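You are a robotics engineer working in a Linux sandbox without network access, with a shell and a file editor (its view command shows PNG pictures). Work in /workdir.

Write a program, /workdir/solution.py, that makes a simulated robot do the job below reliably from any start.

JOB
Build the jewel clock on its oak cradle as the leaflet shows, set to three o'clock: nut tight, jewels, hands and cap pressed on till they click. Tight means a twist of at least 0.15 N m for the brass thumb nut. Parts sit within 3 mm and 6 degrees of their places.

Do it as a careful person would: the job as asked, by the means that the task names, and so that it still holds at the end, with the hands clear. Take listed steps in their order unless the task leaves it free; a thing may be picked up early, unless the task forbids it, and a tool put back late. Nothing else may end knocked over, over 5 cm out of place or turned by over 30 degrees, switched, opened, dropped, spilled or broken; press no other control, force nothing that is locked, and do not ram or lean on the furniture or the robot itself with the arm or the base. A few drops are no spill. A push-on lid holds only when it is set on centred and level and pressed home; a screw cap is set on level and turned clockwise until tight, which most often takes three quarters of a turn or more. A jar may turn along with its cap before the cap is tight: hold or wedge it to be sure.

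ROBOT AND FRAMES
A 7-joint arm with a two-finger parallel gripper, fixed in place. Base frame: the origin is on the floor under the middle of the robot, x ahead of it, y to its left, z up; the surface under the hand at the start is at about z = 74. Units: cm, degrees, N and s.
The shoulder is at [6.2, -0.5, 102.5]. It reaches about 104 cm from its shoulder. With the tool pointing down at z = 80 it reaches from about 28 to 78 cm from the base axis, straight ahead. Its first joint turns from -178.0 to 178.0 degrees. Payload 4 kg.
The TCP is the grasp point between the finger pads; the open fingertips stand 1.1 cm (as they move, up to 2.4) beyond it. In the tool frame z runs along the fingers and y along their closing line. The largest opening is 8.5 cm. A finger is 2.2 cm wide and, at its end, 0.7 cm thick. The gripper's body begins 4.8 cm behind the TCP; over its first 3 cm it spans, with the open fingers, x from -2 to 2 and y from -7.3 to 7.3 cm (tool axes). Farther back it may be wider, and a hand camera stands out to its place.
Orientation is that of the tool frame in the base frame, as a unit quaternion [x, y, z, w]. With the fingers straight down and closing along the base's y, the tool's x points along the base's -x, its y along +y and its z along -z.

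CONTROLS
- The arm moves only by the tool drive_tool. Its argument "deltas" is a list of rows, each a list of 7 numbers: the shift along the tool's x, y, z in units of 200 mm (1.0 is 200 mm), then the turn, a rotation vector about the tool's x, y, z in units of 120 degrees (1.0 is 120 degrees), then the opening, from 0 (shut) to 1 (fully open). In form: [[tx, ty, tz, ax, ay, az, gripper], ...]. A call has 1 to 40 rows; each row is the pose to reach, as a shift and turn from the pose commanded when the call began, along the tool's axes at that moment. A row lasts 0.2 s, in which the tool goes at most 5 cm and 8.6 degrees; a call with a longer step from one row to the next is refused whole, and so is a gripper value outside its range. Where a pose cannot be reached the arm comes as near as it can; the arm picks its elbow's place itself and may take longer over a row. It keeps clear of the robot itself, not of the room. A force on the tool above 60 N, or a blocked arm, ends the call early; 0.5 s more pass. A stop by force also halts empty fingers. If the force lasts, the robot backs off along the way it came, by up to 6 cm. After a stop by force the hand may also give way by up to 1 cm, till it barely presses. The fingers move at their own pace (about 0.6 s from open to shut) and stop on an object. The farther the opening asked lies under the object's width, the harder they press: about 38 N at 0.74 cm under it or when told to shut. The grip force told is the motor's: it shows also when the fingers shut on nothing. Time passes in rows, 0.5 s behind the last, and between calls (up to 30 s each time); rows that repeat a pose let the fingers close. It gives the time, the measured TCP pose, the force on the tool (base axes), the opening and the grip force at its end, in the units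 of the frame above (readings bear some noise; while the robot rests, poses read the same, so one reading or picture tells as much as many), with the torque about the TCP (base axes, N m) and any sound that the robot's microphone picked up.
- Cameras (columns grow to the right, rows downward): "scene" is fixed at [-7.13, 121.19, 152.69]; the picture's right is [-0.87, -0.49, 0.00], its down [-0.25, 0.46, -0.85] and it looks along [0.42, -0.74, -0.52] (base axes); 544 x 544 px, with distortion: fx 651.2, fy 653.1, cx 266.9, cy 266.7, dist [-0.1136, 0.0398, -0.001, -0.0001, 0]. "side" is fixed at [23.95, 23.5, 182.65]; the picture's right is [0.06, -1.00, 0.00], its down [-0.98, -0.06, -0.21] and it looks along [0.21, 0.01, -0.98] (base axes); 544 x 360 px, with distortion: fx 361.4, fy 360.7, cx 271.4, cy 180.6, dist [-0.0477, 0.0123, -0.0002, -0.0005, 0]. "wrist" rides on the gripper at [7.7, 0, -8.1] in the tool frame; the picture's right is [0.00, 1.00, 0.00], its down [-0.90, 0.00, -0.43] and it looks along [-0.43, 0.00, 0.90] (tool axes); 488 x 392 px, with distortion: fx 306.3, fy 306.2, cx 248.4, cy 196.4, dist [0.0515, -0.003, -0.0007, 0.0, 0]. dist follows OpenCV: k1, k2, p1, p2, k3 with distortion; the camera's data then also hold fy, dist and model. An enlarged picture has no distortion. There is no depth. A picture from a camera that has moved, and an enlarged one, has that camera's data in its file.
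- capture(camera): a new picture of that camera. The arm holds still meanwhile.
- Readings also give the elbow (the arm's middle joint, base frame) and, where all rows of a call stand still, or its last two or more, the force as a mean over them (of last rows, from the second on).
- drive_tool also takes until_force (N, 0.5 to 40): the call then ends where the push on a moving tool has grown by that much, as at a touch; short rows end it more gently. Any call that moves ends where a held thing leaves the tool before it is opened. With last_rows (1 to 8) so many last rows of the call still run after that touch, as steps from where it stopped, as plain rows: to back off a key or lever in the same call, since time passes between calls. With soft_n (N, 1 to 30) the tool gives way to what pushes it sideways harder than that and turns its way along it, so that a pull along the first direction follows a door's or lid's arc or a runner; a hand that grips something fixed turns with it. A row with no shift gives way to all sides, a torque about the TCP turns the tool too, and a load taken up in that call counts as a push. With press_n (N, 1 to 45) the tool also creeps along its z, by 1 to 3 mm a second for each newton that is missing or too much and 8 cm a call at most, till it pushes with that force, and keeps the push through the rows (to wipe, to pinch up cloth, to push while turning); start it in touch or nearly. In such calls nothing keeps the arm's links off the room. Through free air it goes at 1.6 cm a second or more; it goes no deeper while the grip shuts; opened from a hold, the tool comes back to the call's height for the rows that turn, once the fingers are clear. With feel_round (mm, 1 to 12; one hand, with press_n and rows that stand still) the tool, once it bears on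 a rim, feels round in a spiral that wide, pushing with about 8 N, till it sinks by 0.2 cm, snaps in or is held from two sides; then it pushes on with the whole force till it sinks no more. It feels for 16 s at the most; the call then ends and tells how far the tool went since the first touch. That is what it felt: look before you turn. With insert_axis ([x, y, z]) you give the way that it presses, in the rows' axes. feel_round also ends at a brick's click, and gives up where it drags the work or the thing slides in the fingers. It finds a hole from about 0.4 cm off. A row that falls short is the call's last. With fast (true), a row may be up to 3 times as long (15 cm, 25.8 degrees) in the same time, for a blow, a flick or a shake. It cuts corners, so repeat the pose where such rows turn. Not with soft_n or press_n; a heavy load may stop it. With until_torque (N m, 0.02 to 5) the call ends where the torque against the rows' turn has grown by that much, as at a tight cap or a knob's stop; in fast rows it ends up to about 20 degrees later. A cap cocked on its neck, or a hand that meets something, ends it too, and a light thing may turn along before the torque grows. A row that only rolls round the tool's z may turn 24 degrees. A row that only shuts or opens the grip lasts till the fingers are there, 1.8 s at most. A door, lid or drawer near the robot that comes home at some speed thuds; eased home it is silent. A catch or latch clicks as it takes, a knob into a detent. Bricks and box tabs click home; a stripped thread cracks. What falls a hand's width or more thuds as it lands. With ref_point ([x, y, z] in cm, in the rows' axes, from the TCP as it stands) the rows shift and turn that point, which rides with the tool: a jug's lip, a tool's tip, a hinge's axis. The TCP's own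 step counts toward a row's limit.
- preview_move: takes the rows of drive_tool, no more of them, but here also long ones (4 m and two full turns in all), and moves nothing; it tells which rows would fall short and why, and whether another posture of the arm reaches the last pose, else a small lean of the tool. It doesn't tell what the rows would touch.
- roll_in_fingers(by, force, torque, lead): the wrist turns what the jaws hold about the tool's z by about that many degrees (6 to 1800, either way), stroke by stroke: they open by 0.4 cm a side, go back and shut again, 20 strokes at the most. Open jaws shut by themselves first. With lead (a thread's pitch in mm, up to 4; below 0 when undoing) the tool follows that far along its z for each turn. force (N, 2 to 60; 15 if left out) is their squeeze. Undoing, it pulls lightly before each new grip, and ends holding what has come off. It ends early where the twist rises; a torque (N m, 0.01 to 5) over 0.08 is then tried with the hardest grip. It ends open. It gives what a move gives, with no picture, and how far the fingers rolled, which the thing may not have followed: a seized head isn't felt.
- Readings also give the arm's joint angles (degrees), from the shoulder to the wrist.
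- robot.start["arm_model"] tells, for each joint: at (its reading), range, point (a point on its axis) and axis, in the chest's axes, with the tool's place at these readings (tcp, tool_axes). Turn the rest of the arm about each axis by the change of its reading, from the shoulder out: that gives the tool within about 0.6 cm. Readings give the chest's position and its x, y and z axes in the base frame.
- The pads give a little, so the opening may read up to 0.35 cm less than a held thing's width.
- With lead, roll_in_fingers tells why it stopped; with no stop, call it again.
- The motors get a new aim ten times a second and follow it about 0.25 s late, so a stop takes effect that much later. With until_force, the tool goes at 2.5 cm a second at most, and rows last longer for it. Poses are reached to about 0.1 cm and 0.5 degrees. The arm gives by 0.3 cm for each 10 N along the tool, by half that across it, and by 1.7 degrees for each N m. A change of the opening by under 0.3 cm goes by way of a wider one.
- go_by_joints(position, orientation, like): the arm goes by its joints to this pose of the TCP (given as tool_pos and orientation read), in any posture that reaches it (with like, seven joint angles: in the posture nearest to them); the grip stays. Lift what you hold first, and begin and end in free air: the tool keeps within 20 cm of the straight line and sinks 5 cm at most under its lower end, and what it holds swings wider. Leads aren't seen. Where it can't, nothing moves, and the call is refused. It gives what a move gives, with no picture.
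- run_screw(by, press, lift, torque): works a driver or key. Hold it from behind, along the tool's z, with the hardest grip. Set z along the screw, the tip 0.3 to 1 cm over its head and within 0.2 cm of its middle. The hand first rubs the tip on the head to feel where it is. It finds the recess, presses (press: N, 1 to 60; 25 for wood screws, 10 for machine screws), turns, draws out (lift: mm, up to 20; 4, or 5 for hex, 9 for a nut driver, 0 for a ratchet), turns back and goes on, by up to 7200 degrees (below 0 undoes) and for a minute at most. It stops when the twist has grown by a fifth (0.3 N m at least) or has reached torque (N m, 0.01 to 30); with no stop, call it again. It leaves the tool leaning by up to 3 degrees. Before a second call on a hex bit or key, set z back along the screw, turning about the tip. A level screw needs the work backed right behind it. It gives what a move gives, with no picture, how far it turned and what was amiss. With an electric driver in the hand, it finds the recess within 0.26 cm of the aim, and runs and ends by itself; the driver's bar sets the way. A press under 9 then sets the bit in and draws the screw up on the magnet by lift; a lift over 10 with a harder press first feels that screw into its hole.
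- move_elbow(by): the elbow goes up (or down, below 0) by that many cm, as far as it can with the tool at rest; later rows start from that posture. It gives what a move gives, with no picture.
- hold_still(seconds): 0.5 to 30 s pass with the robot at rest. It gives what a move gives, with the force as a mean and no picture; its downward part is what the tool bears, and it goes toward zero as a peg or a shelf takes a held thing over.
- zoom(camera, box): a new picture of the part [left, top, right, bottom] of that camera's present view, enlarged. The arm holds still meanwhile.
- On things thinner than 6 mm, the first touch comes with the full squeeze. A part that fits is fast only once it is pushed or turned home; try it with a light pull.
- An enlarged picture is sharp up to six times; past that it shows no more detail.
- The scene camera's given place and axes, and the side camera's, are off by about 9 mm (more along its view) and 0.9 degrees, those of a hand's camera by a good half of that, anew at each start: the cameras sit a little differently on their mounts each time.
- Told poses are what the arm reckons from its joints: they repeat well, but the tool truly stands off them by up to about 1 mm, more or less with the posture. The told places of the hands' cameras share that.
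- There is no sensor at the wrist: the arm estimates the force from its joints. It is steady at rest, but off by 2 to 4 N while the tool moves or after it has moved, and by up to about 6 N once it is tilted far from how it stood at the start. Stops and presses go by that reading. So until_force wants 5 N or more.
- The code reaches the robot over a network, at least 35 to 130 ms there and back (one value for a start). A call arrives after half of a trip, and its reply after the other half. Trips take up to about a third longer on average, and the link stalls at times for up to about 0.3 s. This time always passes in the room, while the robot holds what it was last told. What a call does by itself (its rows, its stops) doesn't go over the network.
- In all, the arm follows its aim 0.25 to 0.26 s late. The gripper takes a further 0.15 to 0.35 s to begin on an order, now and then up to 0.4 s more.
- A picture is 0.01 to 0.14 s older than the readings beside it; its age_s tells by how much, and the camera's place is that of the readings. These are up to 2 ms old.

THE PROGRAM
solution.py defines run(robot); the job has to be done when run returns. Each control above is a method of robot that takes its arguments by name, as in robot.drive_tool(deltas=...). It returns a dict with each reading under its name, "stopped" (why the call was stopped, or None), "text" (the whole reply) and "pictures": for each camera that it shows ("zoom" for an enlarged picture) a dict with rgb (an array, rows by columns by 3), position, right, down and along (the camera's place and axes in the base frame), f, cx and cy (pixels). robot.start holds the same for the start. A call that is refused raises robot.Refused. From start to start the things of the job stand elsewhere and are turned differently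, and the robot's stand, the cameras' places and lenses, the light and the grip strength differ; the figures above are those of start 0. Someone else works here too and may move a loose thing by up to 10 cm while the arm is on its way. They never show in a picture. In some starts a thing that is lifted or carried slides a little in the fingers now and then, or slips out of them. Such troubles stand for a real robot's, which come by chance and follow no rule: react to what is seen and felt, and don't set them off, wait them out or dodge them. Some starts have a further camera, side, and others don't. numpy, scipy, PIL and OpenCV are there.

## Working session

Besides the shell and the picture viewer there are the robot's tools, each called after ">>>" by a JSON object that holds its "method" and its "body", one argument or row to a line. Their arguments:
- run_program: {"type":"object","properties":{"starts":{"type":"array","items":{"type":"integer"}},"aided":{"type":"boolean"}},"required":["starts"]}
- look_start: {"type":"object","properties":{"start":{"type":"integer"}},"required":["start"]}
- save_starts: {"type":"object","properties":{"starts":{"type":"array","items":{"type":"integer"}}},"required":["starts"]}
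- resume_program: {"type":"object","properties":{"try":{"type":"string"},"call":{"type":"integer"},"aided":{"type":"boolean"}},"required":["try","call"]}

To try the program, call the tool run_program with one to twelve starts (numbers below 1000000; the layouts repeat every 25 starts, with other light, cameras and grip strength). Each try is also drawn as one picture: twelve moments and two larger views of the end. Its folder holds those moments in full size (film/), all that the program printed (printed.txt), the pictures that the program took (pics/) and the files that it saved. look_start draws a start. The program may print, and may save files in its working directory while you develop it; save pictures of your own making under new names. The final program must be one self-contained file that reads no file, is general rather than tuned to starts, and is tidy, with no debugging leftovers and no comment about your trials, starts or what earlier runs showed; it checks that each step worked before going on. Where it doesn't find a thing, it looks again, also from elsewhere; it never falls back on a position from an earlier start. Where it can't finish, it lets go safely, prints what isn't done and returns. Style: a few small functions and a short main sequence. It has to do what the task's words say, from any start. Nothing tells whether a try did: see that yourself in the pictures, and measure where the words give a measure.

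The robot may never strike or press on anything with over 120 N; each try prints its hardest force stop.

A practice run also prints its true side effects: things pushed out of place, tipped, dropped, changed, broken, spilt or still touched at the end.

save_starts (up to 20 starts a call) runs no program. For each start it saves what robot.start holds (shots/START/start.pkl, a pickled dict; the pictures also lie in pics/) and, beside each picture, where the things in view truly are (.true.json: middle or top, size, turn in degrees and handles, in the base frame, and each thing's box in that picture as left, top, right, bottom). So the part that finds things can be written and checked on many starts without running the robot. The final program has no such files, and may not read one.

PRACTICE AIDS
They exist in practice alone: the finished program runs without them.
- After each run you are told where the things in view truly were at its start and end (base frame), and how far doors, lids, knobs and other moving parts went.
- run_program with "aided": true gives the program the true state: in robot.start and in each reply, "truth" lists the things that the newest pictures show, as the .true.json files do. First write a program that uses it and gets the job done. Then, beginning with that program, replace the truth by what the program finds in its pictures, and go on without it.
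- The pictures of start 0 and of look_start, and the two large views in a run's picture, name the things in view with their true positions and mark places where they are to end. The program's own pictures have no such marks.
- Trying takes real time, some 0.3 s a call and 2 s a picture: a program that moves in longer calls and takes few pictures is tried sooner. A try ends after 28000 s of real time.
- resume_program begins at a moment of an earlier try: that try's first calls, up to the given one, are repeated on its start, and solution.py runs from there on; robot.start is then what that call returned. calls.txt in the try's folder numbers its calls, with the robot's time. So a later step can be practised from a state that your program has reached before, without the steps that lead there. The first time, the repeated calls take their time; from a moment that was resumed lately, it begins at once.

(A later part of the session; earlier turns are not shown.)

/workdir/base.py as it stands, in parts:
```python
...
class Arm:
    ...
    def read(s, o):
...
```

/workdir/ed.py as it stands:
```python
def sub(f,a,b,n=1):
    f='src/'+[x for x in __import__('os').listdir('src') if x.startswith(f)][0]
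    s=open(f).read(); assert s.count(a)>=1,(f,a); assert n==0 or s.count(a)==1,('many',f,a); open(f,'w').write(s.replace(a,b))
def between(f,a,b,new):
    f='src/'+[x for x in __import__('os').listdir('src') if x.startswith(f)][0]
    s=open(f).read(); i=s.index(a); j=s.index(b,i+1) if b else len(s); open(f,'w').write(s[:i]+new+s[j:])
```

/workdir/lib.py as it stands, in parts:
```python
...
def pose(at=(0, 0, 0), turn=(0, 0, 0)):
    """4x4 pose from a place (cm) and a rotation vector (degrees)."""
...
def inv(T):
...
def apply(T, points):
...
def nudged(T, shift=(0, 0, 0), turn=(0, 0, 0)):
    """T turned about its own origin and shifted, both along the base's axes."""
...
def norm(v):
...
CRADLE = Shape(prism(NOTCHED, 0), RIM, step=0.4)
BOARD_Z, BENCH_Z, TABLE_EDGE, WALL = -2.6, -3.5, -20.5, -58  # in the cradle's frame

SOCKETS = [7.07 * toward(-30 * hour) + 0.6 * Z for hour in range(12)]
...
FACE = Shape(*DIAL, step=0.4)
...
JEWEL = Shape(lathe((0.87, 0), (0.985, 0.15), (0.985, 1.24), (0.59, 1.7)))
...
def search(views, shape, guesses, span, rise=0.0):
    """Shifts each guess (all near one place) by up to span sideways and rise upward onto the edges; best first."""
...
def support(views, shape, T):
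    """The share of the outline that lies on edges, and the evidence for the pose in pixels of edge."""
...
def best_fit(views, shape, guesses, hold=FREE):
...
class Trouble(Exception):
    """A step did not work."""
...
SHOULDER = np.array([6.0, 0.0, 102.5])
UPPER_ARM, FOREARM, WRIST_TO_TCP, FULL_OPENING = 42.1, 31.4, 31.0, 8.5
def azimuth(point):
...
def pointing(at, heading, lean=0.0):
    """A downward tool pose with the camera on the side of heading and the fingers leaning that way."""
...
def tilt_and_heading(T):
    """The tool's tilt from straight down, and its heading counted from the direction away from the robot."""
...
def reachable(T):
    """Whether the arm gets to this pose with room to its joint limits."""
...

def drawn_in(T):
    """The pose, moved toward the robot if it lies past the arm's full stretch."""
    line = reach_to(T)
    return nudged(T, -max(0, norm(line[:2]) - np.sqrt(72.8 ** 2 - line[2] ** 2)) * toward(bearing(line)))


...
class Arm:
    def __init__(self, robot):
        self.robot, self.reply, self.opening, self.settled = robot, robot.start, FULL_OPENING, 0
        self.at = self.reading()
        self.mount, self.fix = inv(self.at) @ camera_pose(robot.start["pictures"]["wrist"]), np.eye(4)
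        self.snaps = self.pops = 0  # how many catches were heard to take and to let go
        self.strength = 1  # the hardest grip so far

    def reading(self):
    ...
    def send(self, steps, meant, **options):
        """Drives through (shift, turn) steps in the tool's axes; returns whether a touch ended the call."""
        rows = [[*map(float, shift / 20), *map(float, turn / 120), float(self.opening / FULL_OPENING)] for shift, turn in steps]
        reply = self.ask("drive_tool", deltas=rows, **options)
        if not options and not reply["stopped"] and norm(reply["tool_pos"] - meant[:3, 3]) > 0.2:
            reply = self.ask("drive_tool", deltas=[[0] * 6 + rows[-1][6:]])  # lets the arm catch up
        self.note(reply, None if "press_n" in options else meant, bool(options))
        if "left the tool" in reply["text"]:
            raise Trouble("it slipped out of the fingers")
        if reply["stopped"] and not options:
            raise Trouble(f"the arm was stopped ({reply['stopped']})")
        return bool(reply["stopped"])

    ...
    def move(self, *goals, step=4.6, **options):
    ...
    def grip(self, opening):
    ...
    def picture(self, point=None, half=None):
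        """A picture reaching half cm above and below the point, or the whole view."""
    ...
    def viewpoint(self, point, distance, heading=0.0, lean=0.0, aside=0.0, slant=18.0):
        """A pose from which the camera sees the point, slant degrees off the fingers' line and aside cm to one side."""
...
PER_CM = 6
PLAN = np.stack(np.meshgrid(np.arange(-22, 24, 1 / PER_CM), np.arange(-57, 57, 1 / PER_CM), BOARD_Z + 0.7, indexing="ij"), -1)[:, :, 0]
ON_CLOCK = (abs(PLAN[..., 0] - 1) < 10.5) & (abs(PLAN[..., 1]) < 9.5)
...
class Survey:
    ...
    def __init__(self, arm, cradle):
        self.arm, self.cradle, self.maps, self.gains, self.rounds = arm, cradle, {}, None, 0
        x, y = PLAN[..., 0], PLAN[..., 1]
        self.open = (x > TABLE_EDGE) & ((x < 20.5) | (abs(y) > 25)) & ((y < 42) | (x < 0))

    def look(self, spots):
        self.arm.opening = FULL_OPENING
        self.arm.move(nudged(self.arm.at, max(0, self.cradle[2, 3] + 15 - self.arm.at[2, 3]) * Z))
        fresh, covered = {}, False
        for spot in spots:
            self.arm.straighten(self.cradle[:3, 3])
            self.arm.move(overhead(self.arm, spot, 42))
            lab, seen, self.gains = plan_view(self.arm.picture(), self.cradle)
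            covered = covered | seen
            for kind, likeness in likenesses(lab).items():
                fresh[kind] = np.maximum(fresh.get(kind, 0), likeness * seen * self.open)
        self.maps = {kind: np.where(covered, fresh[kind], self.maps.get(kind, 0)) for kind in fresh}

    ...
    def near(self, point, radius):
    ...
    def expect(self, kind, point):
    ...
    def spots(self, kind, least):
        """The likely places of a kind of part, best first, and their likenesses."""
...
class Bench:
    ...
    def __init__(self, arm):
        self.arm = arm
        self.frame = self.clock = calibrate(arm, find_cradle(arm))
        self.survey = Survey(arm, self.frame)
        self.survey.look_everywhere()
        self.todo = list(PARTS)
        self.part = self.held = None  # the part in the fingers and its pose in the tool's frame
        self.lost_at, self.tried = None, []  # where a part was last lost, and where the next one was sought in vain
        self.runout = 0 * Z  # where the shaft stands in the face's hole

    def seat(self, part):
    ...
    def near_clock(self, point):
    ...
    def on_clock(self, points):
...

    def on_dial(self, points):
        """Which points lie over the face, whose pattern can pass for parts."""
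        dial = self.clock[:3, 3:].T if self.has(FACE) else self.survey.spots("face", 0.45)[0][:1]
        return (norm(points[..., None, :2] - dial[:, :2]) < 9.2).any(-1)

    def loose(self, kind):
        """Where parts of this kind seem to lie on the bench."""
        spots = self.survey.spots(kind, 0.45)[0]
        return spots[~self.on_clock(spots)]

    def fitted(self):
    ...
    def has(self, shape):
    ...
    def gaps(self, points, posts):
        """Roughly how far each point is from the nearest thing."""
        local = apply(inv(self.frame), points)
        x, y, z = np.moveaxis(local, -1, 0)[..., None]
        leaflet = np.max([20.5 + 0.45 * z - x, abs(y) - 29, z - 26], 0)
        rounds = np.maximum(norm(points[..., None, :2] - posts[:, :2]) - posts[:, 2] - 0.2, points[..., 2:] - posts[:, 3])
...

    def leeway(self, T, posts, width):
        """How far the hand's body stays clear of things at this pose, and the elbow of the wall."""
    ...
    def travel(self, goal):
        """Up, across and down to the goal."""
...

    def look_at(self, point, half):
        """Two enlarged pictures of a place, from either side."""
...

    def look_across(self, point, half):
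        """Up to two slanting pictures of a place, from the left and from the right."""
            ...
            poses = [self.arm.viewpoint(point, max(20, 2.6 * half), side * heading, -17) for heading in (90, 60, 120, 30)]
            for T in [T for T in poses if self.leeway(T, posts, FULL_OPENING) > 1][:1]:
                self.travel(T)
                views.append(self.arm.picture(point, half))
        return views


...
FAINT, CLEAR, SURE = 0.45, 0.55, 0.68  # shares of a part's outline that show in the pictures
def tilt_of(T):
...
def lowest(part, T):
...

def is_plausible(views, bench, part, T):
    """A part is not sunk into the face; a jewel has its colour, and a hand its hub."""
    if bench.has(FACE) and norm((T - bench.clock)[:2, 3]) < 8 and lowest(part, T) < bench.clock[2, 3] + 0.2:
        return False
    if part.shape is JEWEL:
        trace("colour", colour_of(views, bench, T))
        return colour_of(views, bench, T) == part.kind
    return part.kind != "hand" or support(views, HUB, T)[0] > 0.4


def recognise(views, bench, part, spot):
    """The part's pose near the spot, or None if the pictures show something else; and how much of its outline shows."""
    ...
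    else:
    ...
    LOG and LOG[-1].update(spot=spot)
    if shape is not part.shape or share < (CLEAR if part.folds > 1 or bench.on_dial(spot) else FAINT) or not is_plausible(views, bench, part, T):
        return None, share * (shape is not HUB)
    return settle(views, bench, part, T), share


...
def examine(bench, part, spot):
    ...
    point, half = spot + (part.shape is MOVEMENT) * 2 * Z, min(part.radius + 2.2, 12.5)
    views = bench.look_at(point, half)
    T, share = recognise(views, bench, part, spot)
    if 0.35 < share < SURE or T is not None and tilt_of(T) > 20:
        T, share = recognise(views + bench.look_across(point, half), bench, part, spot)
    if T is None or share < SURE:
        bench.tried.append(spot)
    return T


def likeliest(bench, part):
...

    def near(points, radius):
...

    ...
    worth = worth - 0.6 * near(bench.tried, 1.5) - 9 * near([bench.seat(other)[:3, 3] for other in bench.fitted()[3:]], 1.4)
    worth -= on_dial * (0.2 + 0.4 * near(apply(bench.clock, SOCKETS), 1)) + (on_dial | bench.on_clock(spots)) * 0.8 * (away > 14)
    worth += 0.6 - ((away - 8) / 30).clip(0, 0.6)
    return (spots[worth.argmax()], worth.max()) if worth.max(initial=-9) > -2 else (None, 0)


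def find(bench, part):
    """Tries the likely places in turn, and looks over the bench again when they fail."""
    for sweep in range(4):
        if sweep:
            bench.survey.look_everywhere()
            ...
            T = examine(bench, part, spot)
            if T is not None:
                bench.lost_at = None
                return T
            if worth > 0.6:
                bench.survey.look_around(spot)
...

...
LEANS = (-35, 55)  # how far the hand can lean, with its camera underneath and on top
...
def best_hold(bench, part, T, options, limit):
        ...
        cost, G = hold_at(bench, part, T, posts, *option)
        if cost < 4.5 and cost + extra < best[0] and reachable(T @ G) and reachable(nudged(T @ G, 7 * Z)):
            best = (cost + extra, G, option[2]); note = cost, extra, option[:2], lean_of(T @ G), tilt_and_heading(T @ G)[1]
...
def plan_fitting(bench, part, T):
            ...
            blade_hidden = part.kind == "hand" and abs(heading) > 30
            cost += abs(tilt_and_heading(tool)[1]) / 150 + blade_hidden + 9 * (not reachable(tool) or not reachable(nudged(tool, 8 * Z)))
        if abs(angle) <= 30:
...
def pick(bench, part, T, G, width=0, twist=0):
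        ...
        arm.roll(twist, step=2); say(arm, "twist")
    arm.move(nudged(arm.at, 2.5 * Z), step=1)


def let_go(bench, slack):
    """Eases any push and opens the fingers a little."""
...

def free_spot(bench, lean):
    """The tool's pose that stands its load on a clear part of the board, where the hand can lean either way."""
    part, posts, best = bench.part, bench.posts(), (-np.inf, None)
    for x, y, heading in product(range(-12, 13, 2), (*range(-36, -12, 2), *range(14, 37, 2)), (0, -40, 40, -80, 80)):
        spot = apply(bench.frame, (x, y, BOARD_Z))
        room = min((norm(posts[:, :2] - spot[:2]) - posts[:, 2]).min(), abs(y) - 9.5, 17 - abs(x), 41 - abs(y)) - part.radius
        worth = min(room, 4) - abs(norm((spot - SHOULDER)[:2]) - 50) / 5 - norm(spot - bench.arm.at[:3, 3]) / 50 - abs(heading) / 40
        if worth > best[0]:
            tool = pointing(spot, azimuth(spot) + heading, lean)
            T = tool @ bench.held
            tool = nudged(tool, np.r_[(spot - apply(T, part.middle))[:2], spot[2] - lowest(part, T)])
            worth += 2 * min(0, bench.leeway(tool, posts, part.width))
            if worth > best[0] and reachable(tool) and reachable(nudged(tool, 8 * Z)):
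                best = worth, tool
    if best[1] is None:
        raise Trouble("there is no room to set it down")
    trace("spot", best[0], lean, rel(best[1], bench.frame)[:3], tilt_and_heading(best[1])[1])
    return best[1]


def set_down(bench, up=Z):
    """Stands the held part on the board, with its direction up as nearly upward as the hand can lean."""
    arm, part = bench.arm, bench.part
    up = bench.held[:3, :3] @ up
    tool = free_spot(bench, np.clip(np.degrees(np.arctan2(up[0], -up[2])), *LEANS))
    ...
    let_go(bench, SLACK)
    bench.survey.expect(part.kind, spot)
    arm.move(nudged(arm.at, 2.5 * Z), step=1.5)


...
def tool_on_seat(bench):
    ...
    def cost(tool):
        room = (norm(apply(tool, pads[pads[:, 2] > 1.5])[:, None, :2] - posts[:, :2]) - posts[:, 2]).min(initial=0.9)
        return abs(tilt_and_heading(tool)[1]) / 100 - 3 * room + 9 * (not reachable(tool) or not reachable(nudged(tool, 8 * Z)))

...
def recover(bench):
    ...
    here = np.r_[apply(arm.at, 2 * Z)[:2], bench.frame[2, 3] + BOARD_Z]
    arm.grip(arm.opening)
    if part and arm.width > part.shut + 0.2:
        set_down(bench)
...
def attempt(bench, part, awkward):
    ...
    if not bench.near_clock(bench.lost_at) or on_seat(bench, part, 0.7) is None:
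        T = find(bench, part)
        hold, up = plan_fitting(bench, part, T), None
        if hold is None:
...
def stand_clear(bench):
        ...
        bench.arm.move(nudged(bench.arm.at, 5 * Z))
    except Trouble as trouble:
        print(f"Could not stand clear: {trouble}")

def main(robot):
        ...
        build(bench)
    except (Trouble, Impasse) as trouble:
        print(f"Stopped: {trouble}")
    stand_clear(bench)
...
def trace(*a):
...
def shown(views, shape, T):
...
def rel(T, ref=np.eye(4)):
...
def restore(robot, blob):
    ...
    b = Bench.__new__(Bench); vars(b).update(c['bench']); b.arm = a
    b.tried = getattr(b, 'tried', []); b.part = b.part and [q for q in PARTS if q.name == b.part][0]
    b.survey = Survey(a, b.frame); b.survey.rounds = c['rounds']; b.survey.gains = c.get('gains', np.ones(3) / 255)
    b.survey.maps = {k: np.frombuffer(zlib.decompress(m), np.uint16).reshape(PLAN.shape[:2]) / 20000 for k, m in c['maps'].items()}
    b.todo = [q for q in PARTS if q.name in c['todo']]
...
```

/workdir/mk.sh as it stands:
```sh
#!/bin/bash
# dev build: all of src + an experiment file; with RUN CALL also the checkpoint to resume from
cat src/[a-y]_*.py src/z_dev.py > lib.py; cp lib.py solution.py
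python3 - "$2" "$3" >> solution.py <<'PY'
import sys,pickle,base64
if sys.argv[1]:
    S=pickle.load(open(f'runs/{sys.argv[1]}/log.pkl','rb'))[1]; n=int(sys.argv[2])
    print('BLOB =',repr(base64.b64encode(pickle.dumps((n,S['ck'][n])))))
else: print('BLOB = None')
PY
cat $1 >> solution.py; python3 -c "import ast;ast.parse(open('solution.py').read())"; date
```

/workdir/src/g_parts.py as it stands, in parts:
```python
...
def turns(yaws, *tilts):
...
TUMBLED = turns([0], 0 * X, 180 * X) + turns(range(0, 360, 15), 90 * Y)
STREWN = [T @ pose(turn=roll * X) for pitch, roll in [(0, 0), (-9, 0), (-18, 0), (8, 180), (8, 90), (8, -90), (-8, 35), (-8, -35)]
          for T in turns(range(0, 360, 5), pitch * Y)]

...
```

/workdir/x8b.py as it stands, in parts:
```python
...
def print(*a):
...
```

View /workdir/v/show.png

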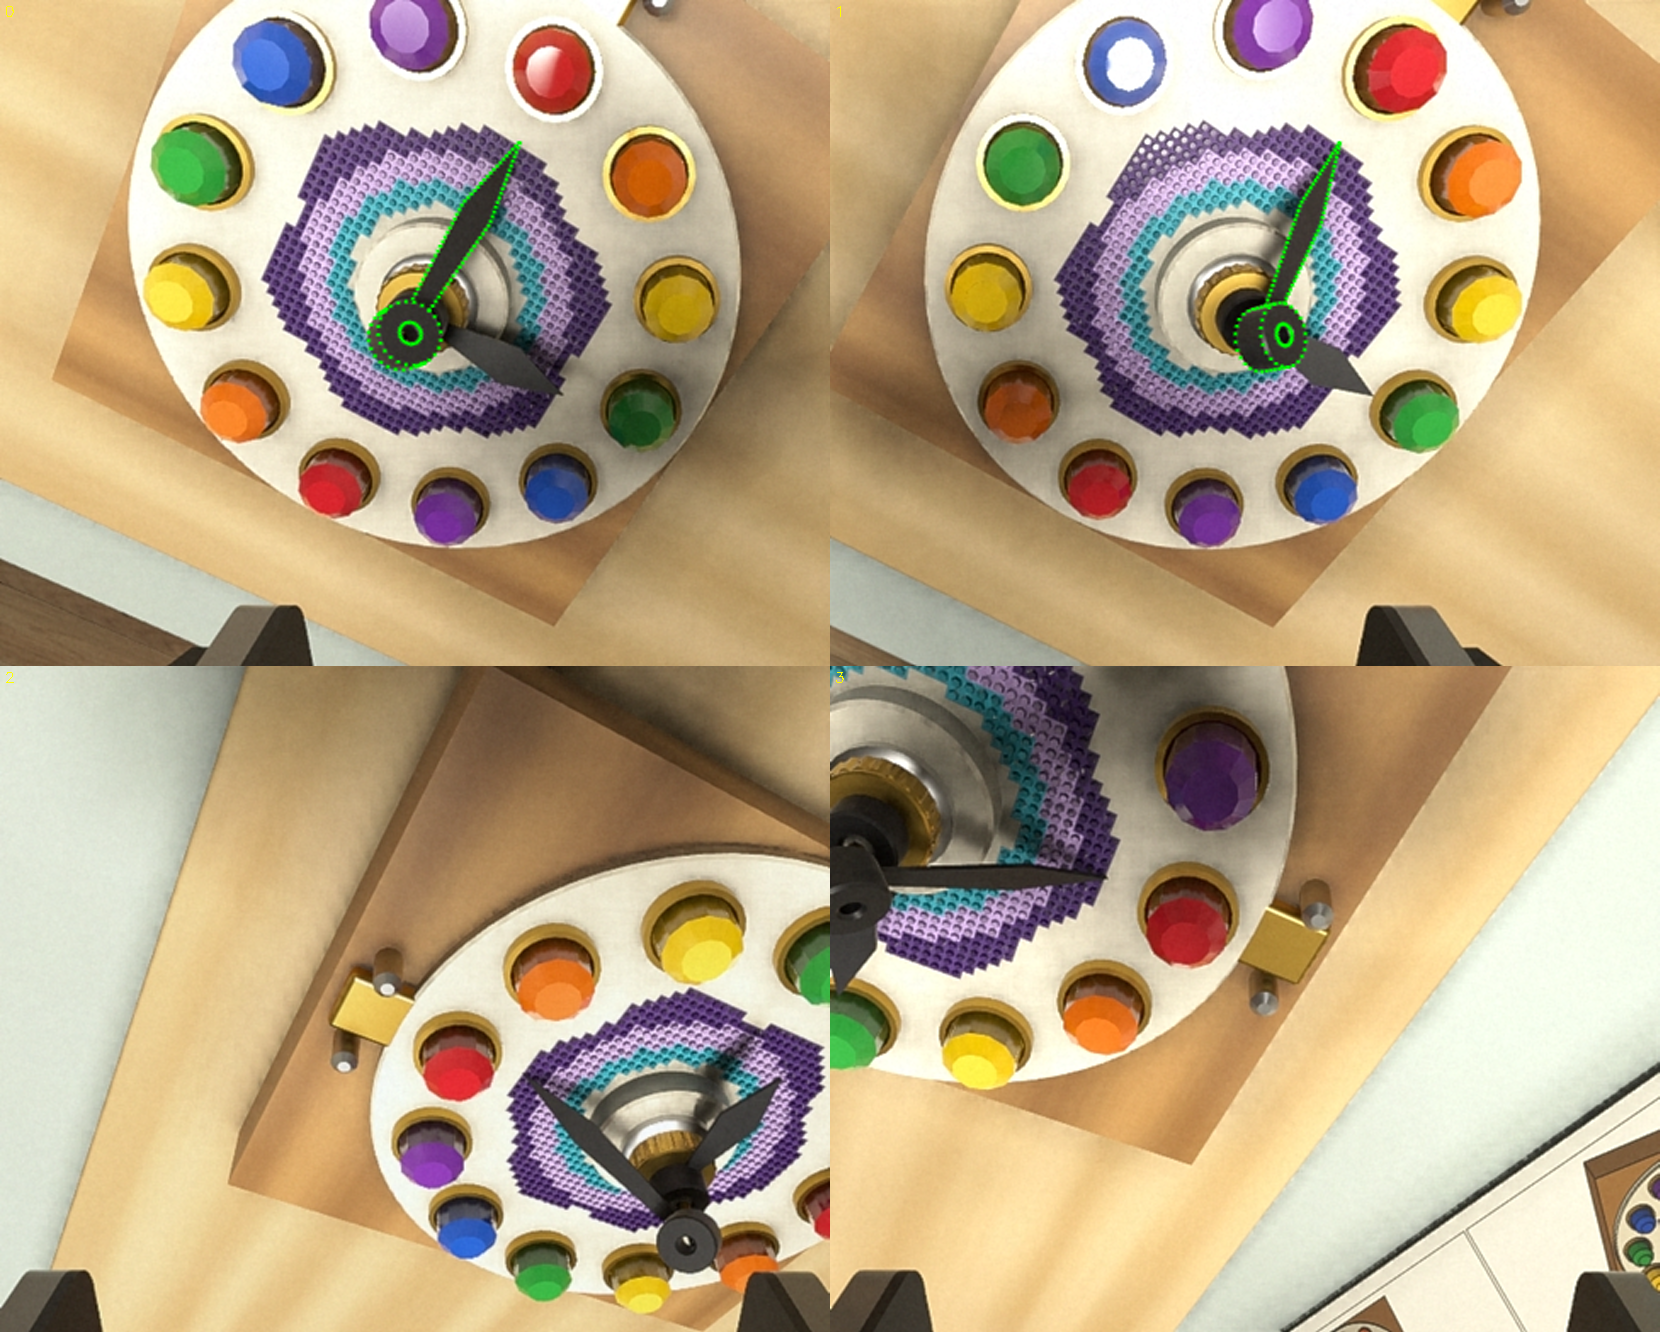

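```bash
cd /workdir
python3 - <<'E'
from ed import *
# survey
sub('f_','np.arange(-22, 24, 1 / PER_CM)','np.arange(-22, 28, 1 / PER_CM)')
sub('f_','self.open = (x > TABLE_EDGE) & ((x < 20.5) | (abs(y) > 25)) & ((y < 42) | (x < 0))','self.open = (x > TABLE_EDGE) & (y > WALL + 4) & ((y < 42) | (x < 0))')
sub('f_','''        for spot in spots:
            self.arm.straighten''','''        for spot in apply(self.cradle, np.maximum(apply(inv(self.cradle), spots), (-99, WALL + 13, -99))):
            self.arm.straighten''')
sub('b_','BOARD_Z, BENCH_Z, TABLE_EDGE, WALL = -2.6, -3.5, -20.5, -58  # in the cradle\'s frame','BOARD_Z, BENCH_Z, TABLE_EDGE, WALL = -2.6, -3.5, -20.5, -58  # in the cradle\'s frame\nLEAFLET = 18.9  # the nearest that its foot stands')
# arm
sub('d_','''        self.strength = 1  # the hardest grip so far
''','''        self.strength, self.knocks = 1, 0  # the hardest grip so far, and how often a free move was stopped
''')
sub('d_','''            raise Trouble(f"the arm was stopped ({reply['stopped']})")''','''            self.knocks += 1
            raise (Trouble if self.knocks < 3 else Impasse)("the arm met something")''')
# bench
sub('h_','''        self.runout = 0 * Z  # where the shaft stands in the face's hole
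''','''        self.parked = []  # where parts were set down
        self.runout = 0 * Z  # where the shaft stands in the face's hole
        self.leaflet = LEAFLET  # how near its foot may be
''')
sub('h_','''    def on_dial(self, points):''','''    def by_leaflet(self, points):
        """Which points may lie over the leaflet, whose drawings can pass for parts."""
        local = apply(inv(self.frame), points)
        return (local[..., 0] > LEAFLET + 1.6) & (abs(local[..., 1] + 3) < 29)

    def on_dial(self, points):''')
sub('h_','return spots[~self.on_clock(spots)]','return spots[~self.on_clock(spots) & ~self.by_leaflet(spots)]')
sub('h_','np.max([20.5 + 0.45 * z - x, abs(y) - 29, z - 26], 0)','np.max([self.leaflet + 0.45 * (z - BENCH_Z) - x, abs(y + 3) - 29, z - 26], 0)')
between('h_','    def look_at(self','    def look_across','''    def picture_from(self, T, point, half):
        self.travel(T)
        return self.arm.picture(point, half)

    def look_at(self, point, half):
        """Two enlarged pictures of a place, from either side; by the leaflet or the wall the hand keeps back."""
        distance, posts = max(22, 2.6 * half), self.posts()
        for lean, aside in product((0, 15, 30), (0, distance / 3)):
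            poses = [self.arm.viewpoint(point, distance, 0, lean, aside + side * distance / 4) for side in (-1, 1)]
            if min(self.leeway(T, posts, FULL_OPENING) for T in poses) > 0:
                return [self.picture_from(T, point, half) for T in poses]
        raise Trouble("a place is out of sight")

''')
sub('h_','''            for T in [T for T in poses if self.leeway(T, posts, FULL_OPENING) > 1][:1]:
                self.travel(T)
                views.append(self.arm.picture(point, half))
''','''            poses = [T for T in poses if self.leeway(T, posts, FULL_OPENING) > 1]
            views += [self.picture_from(T, point, half) for T in poses[:1]]
''')
# finding
between('i_','def is_plausible','    if part.shape is JEWEL:\n        trace','''def is_plausible(views, bench, part, T):
    """A part is not sunk into the face or a fitted jewel, nor drawn on the leaflet; a jewel has its colour, a hand its hub."""
    height, middle = lowest(part, T) - bench.frame[2, 3], apply(T, part.middle)
    jewels = [apply(bench.seat(other), other.middle) for other in bench.fitted() if other.shape is JEWEL]
    if bench.has(FACE) and norm((T - bench.clock)[:2, 3]) < 8 and height < 0.2 or any(norm(middle - jewel) < 1.2 for jewel in jewels):
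        return False
    if bench.by_leaflet(middle) and abs(height - BENCH_Z) > 0.4:
        return False
''')
sub('i_','''    if shape is not part.shape or share < (CLEAR if part.folds > 1 or bench.on_dial(spot) else FAINT) or not is_plausible(views, bench, part, T):
''','''    least = CLEAR if part.folds > 1 or bench.on_dial(T[:3, 3]) or bench.by_leaflet(T[:3, 3]) else FAINT
    if shape is not part.shape or share < least or not is_plausible(views, bench, part, T):
''')
sub('i_','''    views = bench.look_at(point, half)
    T, share = recognise(views, bench, part, spot)
''','''    bench.tried.append(spot)
    views = bench.look_at(point, half)
    T, share = recognise(views, bench, part, spot)
''')
sub('i_','''    if T is None or share < SURE:
        bench.tried.append(spot)
    return T
''','''    if T is not None and share > SURE:
        bench.tried.pop()
    return T


def caught_on_shaft(bench, part):
    """The pose of a clock hand that hangs on the shaft's tip, or None."""
    views = bench.look_at(bench.clock[:3, 3] + 3 * Z, 8.5)
    guesses = [bench.clock @ pose(5.3 * Z) @ way @ pose(-part.middle) for way in turns(range(0, 360, 5), *np.outer(range(0, 61, 12), Y))]
    T = shown(views, part.shape, best_fit(views, part.shape, search(views, part.shape, guesses, 1.0, 0.8)[:12]))
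    trace("on shaft", support(views, part.shape, T)[0], rel(T, bench.clock))
    return T if support(views, part.shape, T)[0] > SURE else None
''')
sub('i_','''    worth -= on_dial * (0.2 + 0.4 * near(apply(bench.clock, SOCKETS), 1)) + (on_dial | bench.on_clock(spots)) * 0.8 * (away > 14)
''','''    worth -= on_dial * (0.2 + 0.4 * near(apply(bench.clock, SOCKETS), 1)) + 0.3 * bench.by_leaflet(spots)
    worth -= (on_dial | bench.on_clock(spots) | bench.by_leaflet(spots)) * 0.8 * (away > 16)
''')
sub('i_','''    for sweep in range(4):
        if sweep:''','''    T = caught_on_shaft(bench, part) if part.kind == "hand" and bench.near_clock(bench.lost_at) else None
    if T is not None:
        return T
    for sweep in range(4):
        if sweep:''')
sub('i_','''            if T is not None:
                bench.lost_at = None
                return T
''','''            if T is not None:
                return T
''')
sub('j_','''        T = find(bench, part)
        hold, up =''','''        bench.leaflet = LEAFLET
        T = find(bench, part)
        bench.lost_at, bench.leaflet = None, max(LEAFLET, apply(inv(bench.frame) @ T, part.corners)[:, 0].max())
        hold, up =''')
sub('i_','''    arm.move(nudged(arm.at, 2.5 * Z), step=1)

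''','''    arm.move(nudged(arm.at, 2.5 * Z), step=1)
    bench.leaflet = LEAFLET

''')
sub('j_','''        bench.leaflet = LEAFLET
        T = find''','''        T = find''')
sub('j_','''    arm.grip(arm.opening)
    if part and''','''    bench.leaflet = LEAFLET
    arm.grip(arm.opening)
    if part and''')
between('i_','def free_spot','def set_down','''def free_spot(bench, lean):
    """The tool's pose that stands its load on a fresh, clear part of the board, where the hand can go on turning it."""
    part, posts, best = bench.part, bench.posts(), (-np.inf, None)
    later = LEANS if tilt_of(pointing(0 * Z, 0, lean) @ bench.held) > 45 else ()
    for x, y, heading in product(range(-12, 13, 2), (*range(-36, -12, 2), *range(14, 37, 2)), (0, -35, 35, -70, 70)):
        spot = apply(bench.frame, (x, y, BOARD_Z))
        room = min((norm(posts[:, :2] - spot[:2]) - posts[:, 2]).min(), abs(y) - 9.5, 17 - abs(x), 41 - abs(y)) - part.radius
        worth = min(room, 4) - abs(norm((spot - SHOULDER)[:2]) - 52) / 5 - norm(spot - bench.arm.at[:3, 3]) / 50 - abs(heading) / 40
        worth -= sum(norm((spot - used)[:2]) < 5 for used in bench.parked[-3:])
        if worth > best[0]:
            tool = pointing(spot, azimuth(spot) + heading, lean)
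            T = tool @ bench.held
            tool = nudged(tool, np.r_[(spot - apply(T, part.middle))[:2], spot[2] - lowest(part, T)])
            for T in [tool] + [pointing(spot + Z, azimuth(spot) + heading, other) @ pose(-2 * Z) for other in later]:
                worth += 2 * min(0, bench.leeway(T, posts, part.width)) - 9 * (not workable(T))
            if worth > best[0] and workable(tool):
                best = worth, tool
    if best[1] is None:
        raise Trouble("there is no room to set it down")
    trace("spot", best[0], lean, rel(best[1], bench.frame)[:3], tilt_and_heading(best[1])[1])
    return best[1]


''')
sub('i_','''    bench.survey.expect(part.kind, spot)
''','''    bench.survey.expect(part.kind, spot)
    bench.parked.append(spot)
''')
sub('d_','''def drawn_in(T):''','''def workable(T):
    """Whether the arm gets to this pose and can lift straight up from it."""
    return reachable(T) and reachable(nudged(T, 7 * Z))


def drawn_in(T):''')
sub('i_','reachable(T @ G) and reachable(nudged(T @ G, 7 * Z))','workable(T @ G)')
sub('i_','9 * (not reachable(tool) or not reachable(nudged(tool, 8 * Z)))','9 * (not workable(tool))')
sub('j_','9 * (not reachable(tool) or not reachable(nudged(tool, 8 * Z)))','9 * (not workable(tool))')
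sub('g_','[(0, 0), (-9, 0), (-18, 0), (8, 180), (8, 90), (8, -90), (-8, 35), (-8, -35)]\n          for T','\n          [(0, 0), (-9, 0), (-18, 0), (18, 0), (8, 180), (-15, 180), (8, 90), (8, -90), (-8, 35), (-8, -35)]\n          for T')
sub('k_','''    except Trouble as trouble:
        print(f"Could not''','''    except (Trouble, Impasse) as trouble:
        print(f"Could not''')
sub('k_','''    except Trouble as trouble:
        print(f"Nothing''','''    except (Trouble, Impasse) as trouble:
        print(f"Nothing''')
sub('z_',"b.tried = getattr(b, 'tried', []);","b.tried = getattr(b, 'tried', []); b.parked = getattr(b, 'parked', []); b.leaflet = LEAFLET; a.knocks = 0;")
sub('z_',"np.frombuffer(zlib.decompress(m), np.uint16).reshape(PLAN.shape[:2]) / 20000","np.resize(np.r_[np.frombuffer(zlib.decompress(m), np.uint16), np.zeros(PLAN.size)], PLAN.shape[:2]) / 20000")
E
grep -n "def recover" src/*.py; grep -n -A3 "^STREWN" src/g_parts.py; ./mk.sh x0.py
```

```text
src/k_main.py:5:def recover(bench):
48:STREWN = [T @ pose(turn=roll * X) for pitch, roll in [(0, 0), (-9, 0), (-18, 0), (8, 180), (8, 90), (8, -90), (-8, 35), (-8, -35)]
49-          for T in turns(range(0, 360, 5), pitch * Y)]
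50-
51-PARTS = [
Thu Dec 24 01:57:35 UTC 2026Traceback (most recent call last):
  File "<stdin>", line 50, in <module>
  File "/workdir/ed.py", line 6, in between
    s=open(f).read(); i=s.index(a); j=s.index(b,i+1) if b else len(s); open(f,'w').write(s[:i]+new+s[j:])
                        ~~~~~~~^^^
ValueError: substring not found
```

```bash
cd /workdir; cat > ed.py <<'E'
import glob
def _find(a):
    fs=[f for f in sorted(glob.glob('src/*.py')) if a in open(f).read()]
    assert len(fs)==1,(fs,a); return fs[0]
def sub(f,a,b,n=1):
    f=_find(a); s=open(f).read(); assert n==0 or s.count(a)==1,('many',f,a); open(f,'w').write(s.replace(a,b))
def between(f,a,b,new):
    f=_find(a); s=open(f).read(); i=s.index(a); j=s.index(b,i+1) if b else len(s); open(f,'w').write(s[:i]+new+s[j:])
E
python3 - <<'E'
from ed import *
between('i_','def is_plausible','    if part.shape is JEWEL:\n        trace','''def is_plausible(views, bench, part, T):
    """A part is not sunk into the face or a fitted jewel, nor drawn on the leaflet; a jewel has its colour, a hand its hub."""
    height, middle = lowest(part, T) - bench.frame[2, 3], apply(T, part.middle)
    jewels = [apply(bench.seat(other), other.middle) for other in bench.fitted() if other.shape is JEWEL]
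    if bench.has(FACE) and norm((T - bench.clock)[:2, 3]) < 8 and height < 0.2 or any(norm(middle - jewel) < 1.2 for jewel in jewels):
        return False
    if bench.by_leaflet(middle) and abs(height - BENCH_Z) > 0.4:
        return False
''')
sub('i_','''    if shape is not part.shape or share < (CLEAR if part.folds > 1 or bench.on_dial(spot) else FAINT) or not is_plausible(views, bench, part, T):
''','''    least = CLEAR if part.folds > 1 or bench.on_dial(T[:3, 3]) or bench.by_leaflet(T[:3, 3]) else FAINT
    if shape is not part.shape or share < least or not is_plausible(views, bench, part, T):
''')
sub('i_','''    views = bench.look_at(point, half)
    T, share = recognise(views, bench, part, spot)
''','''    bench.tried.append(spot)
    views = bench.look_at(point, half)
    T, share = recognise(views, bench, part, spot)
''')
sub('i_','''    if T is None or share < SURE:
        bench.tried.append(spot)
    return T
''','''    if T is not None and share > SURE:
        bench.tried.pop()
    return T


def caught_on_shaft(bench, part):
    """The pose of a clock hand that hangs on the shaft's tip, or None."""
    views = bench.look_at(bench.clock[:3, 3] + 3 * Z, 8.5)
    guesses = [bench.clock @ pose(5.3 * Z) @ way @ pose(-part.middle) for way in turns(range(0, 360, 5), *np.outer(range(0, 61, 12), Y))]
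    T = shown(views, part.shape, best_fit(views, part.shape, search(views, part.shape, guesses, 1.0, 0.8)[:12]))
    trace("on shaft", support(views, part.shape, T)[0], rel(T, bench.clock))
    return T if support(views, part.shape, T)[0] > SURE else None
''')
sub('i_','''    worth -= on_dial * (0.2 + 0.4 * near(apply(bench.clock, SOCKETS), 1)) + (on_dial | bench.on_clock(spots)) * 0.8 * (away > 14)
''','''    worth -= on_dial * (0.2 + 0.4 * near(apply(bench.clock, SOCKETS), 1)) + 0.3 * bench.by_leaflet(spots)
    worth -= (on_dial | bench.on_clock(spots) | bench.by_leaflet(spots)) * 0.8 * (away > 16)
''')
sub('i_','''    for sweep in range(4):
        if sweep:''','''    T = caught_on_shaft(bench, part) if part.kind == "hand" and bench.near_clock(bench.lost_at) else None
    if T is not None:
        return T
    for sweep in range(4):
        if sweep:''')
sub('i_','''            if T is not None:
                bench.lost_at = None
                return T
''','''            if T is not None:
                return T
''')
sub('j_','''        T = find(bench, part)
        hold, up =''','''        T = find(bench, part)
        bench.lost_at, bench.leaflet = None, max(LEAFLET, apply(inv(bench.frame) @ T, part.corners)[:, 0].max())
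        hold, up =''')
sub('i_','''    arm.move(nudged(arm.at, 2.5 * Z), step=1)

''','''    arm.move(nudged(arm.at, 2.5 * Z), step=1)
    bench.leaflet = LEAFLET

''')
sub('j_','''    arm.grip(arm.opening)
    if part and''','''    bench.leaflet = LEAFLET
    arm.grip(arm.opening)
    if part and''')
between('i_','def free_spot','def set_down','''def free_spot(bench, lean):
    """The tool's pose that stands its load on a fresh, clear part of the board, where the hand can go on turning it."""
    part, posts, best = bench.part, bench.posts(), (-np.inf, None)
    later = LEANS if tilt_of(pointing(0 * Z, 0, lean) @ bench.held) > 45 else ()
    for x, y, heading in product(range(-12, 13, 2), (*range(-36, -12, 2), *range(14, 37, 2)), (0, -35, 35, -70, 70)):
        spot = apply(bench.frame, (x, y, BOARD_Z))
        room = min((norm(posts[:, :2] - spot[:2]) - posts[:, 2]).min(), abs(y) - 9.5, 17 - abs(x), 41 - abs(y)) - part.radius
        worth = min(room, 4) - abs(norm((spot - SHOULDER)[:2]) - 52) / 5 - norm(spot - bench.arm.at[:3, 3]) / 50 - abs(heading) / 40
        worth -= sum(norm((spot - used)[:2]) < 5 for used in bench.parked[-3:])
        if worth > best[0]:
            tool = pointing(spot, azimuth(spot) + heading, lean)
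            T = tool @ bench.held
            tool = nudged(tool, np.r_[(spot - apply(T, part.middle))[:2], spot[2] - lowest(part, T)])
            for T in [tool] + [pointing(spot + Z, azimuth(spot) + heading, other) @ pose(-2 * Z) for other in later]:
                worth += 2 * min(0, bench.leeway(T, posts, part.width)) - 9 * (not workable(T))
            if worth > best[0] and workable(tool):
                best = worth, tool
    if best[1] is None:
        raise Trouble("there is no room to set it down")
    trace("spot", best[0], lean, rel(best[1], bench.frame)[:3], tilt_and_heading(best[1])[1])
    return best[1]


''')
sub('i_','''    bench.survey.expect(part.kind, spot)
''','''    bench.survey.expect(part.kind, spot)
    bench.parked.append(spot)
''')
sub('d_','''def drawn_in(T):''','''def workable(T):
    """Whether the arm gets to this pose and can lift straight up from it."""
    return reachable(T) and reachable(nudged(T, 7 * Z))


def drawn_in(T):''')
sub('i_','reachable(T @ G) and reachable(nudged(T @ G, 7 * Z))','workable(T @ G)')
sub('i_','blade_hidden + 9 * (not reachable(tool) or not reachable(nudged(tool, 8 * Z)))','blade_hidden + 9 * (not workable(tool))')
sub('j_','room + 9 * (not reachable(tool) or not reachable(nudged(tool, 8 * Z)))','room + 9 * (not workable(tool))')
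sub('g_','''STREWN = [T @ pose(turn=roll * X) for pitch, roll in [(0, 0), (-9, 0), (-18, 0), (8, 180), (8, 90), (8, -90), (-8, 35), (-8, -35)]
          for T in turns(range(0, 360, 5), pitch * Y)]''','''ASKEW = [(0, 0), (-9, 0), (-18, 0), (18, 0), (8, 180), (-15, 180), (8, 90), (8, -90), (-8, 35), (-8, -35)]
STREWN = [T @ pose(turn=roll * X) for pitch, roll in ASKEW for T in turns(range(0, 360, 5), pitch * Y)]''')
sub('k_','''    except Trouble as trouble:
        print(f"Could not''','''    except (Trouble, Impasse) as trouble:
        print(f"Could not''')
sub('k_','''    except Trouble as trouble:
        print(f"Nothing''','''    except (Trouble, Impasse) as trouble:
        print(f"Nothing''')
sub('z_',"b.tried = getattr(b, 'tried', []);","b.tried = getattr(b, 'tried', []); b.parked = getattr(b, 'parked', []); b.leaflet = LEAFLET; a.knocks = 0;")
sub('z_',"np.frombuffer(zlib.decompress(m), np.uint16).reshape(PLAN.shape[:2]) / 20000","np.resize(np.r_[np.frombuffer(zlib.decompress(m), np.uint16), np.zeros(PLAN.size)], PLAN.shape[:2]) / 20000")
E
./mk.sh x0.py; nproc
```

```text
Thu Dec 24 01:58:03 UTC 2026
2
```

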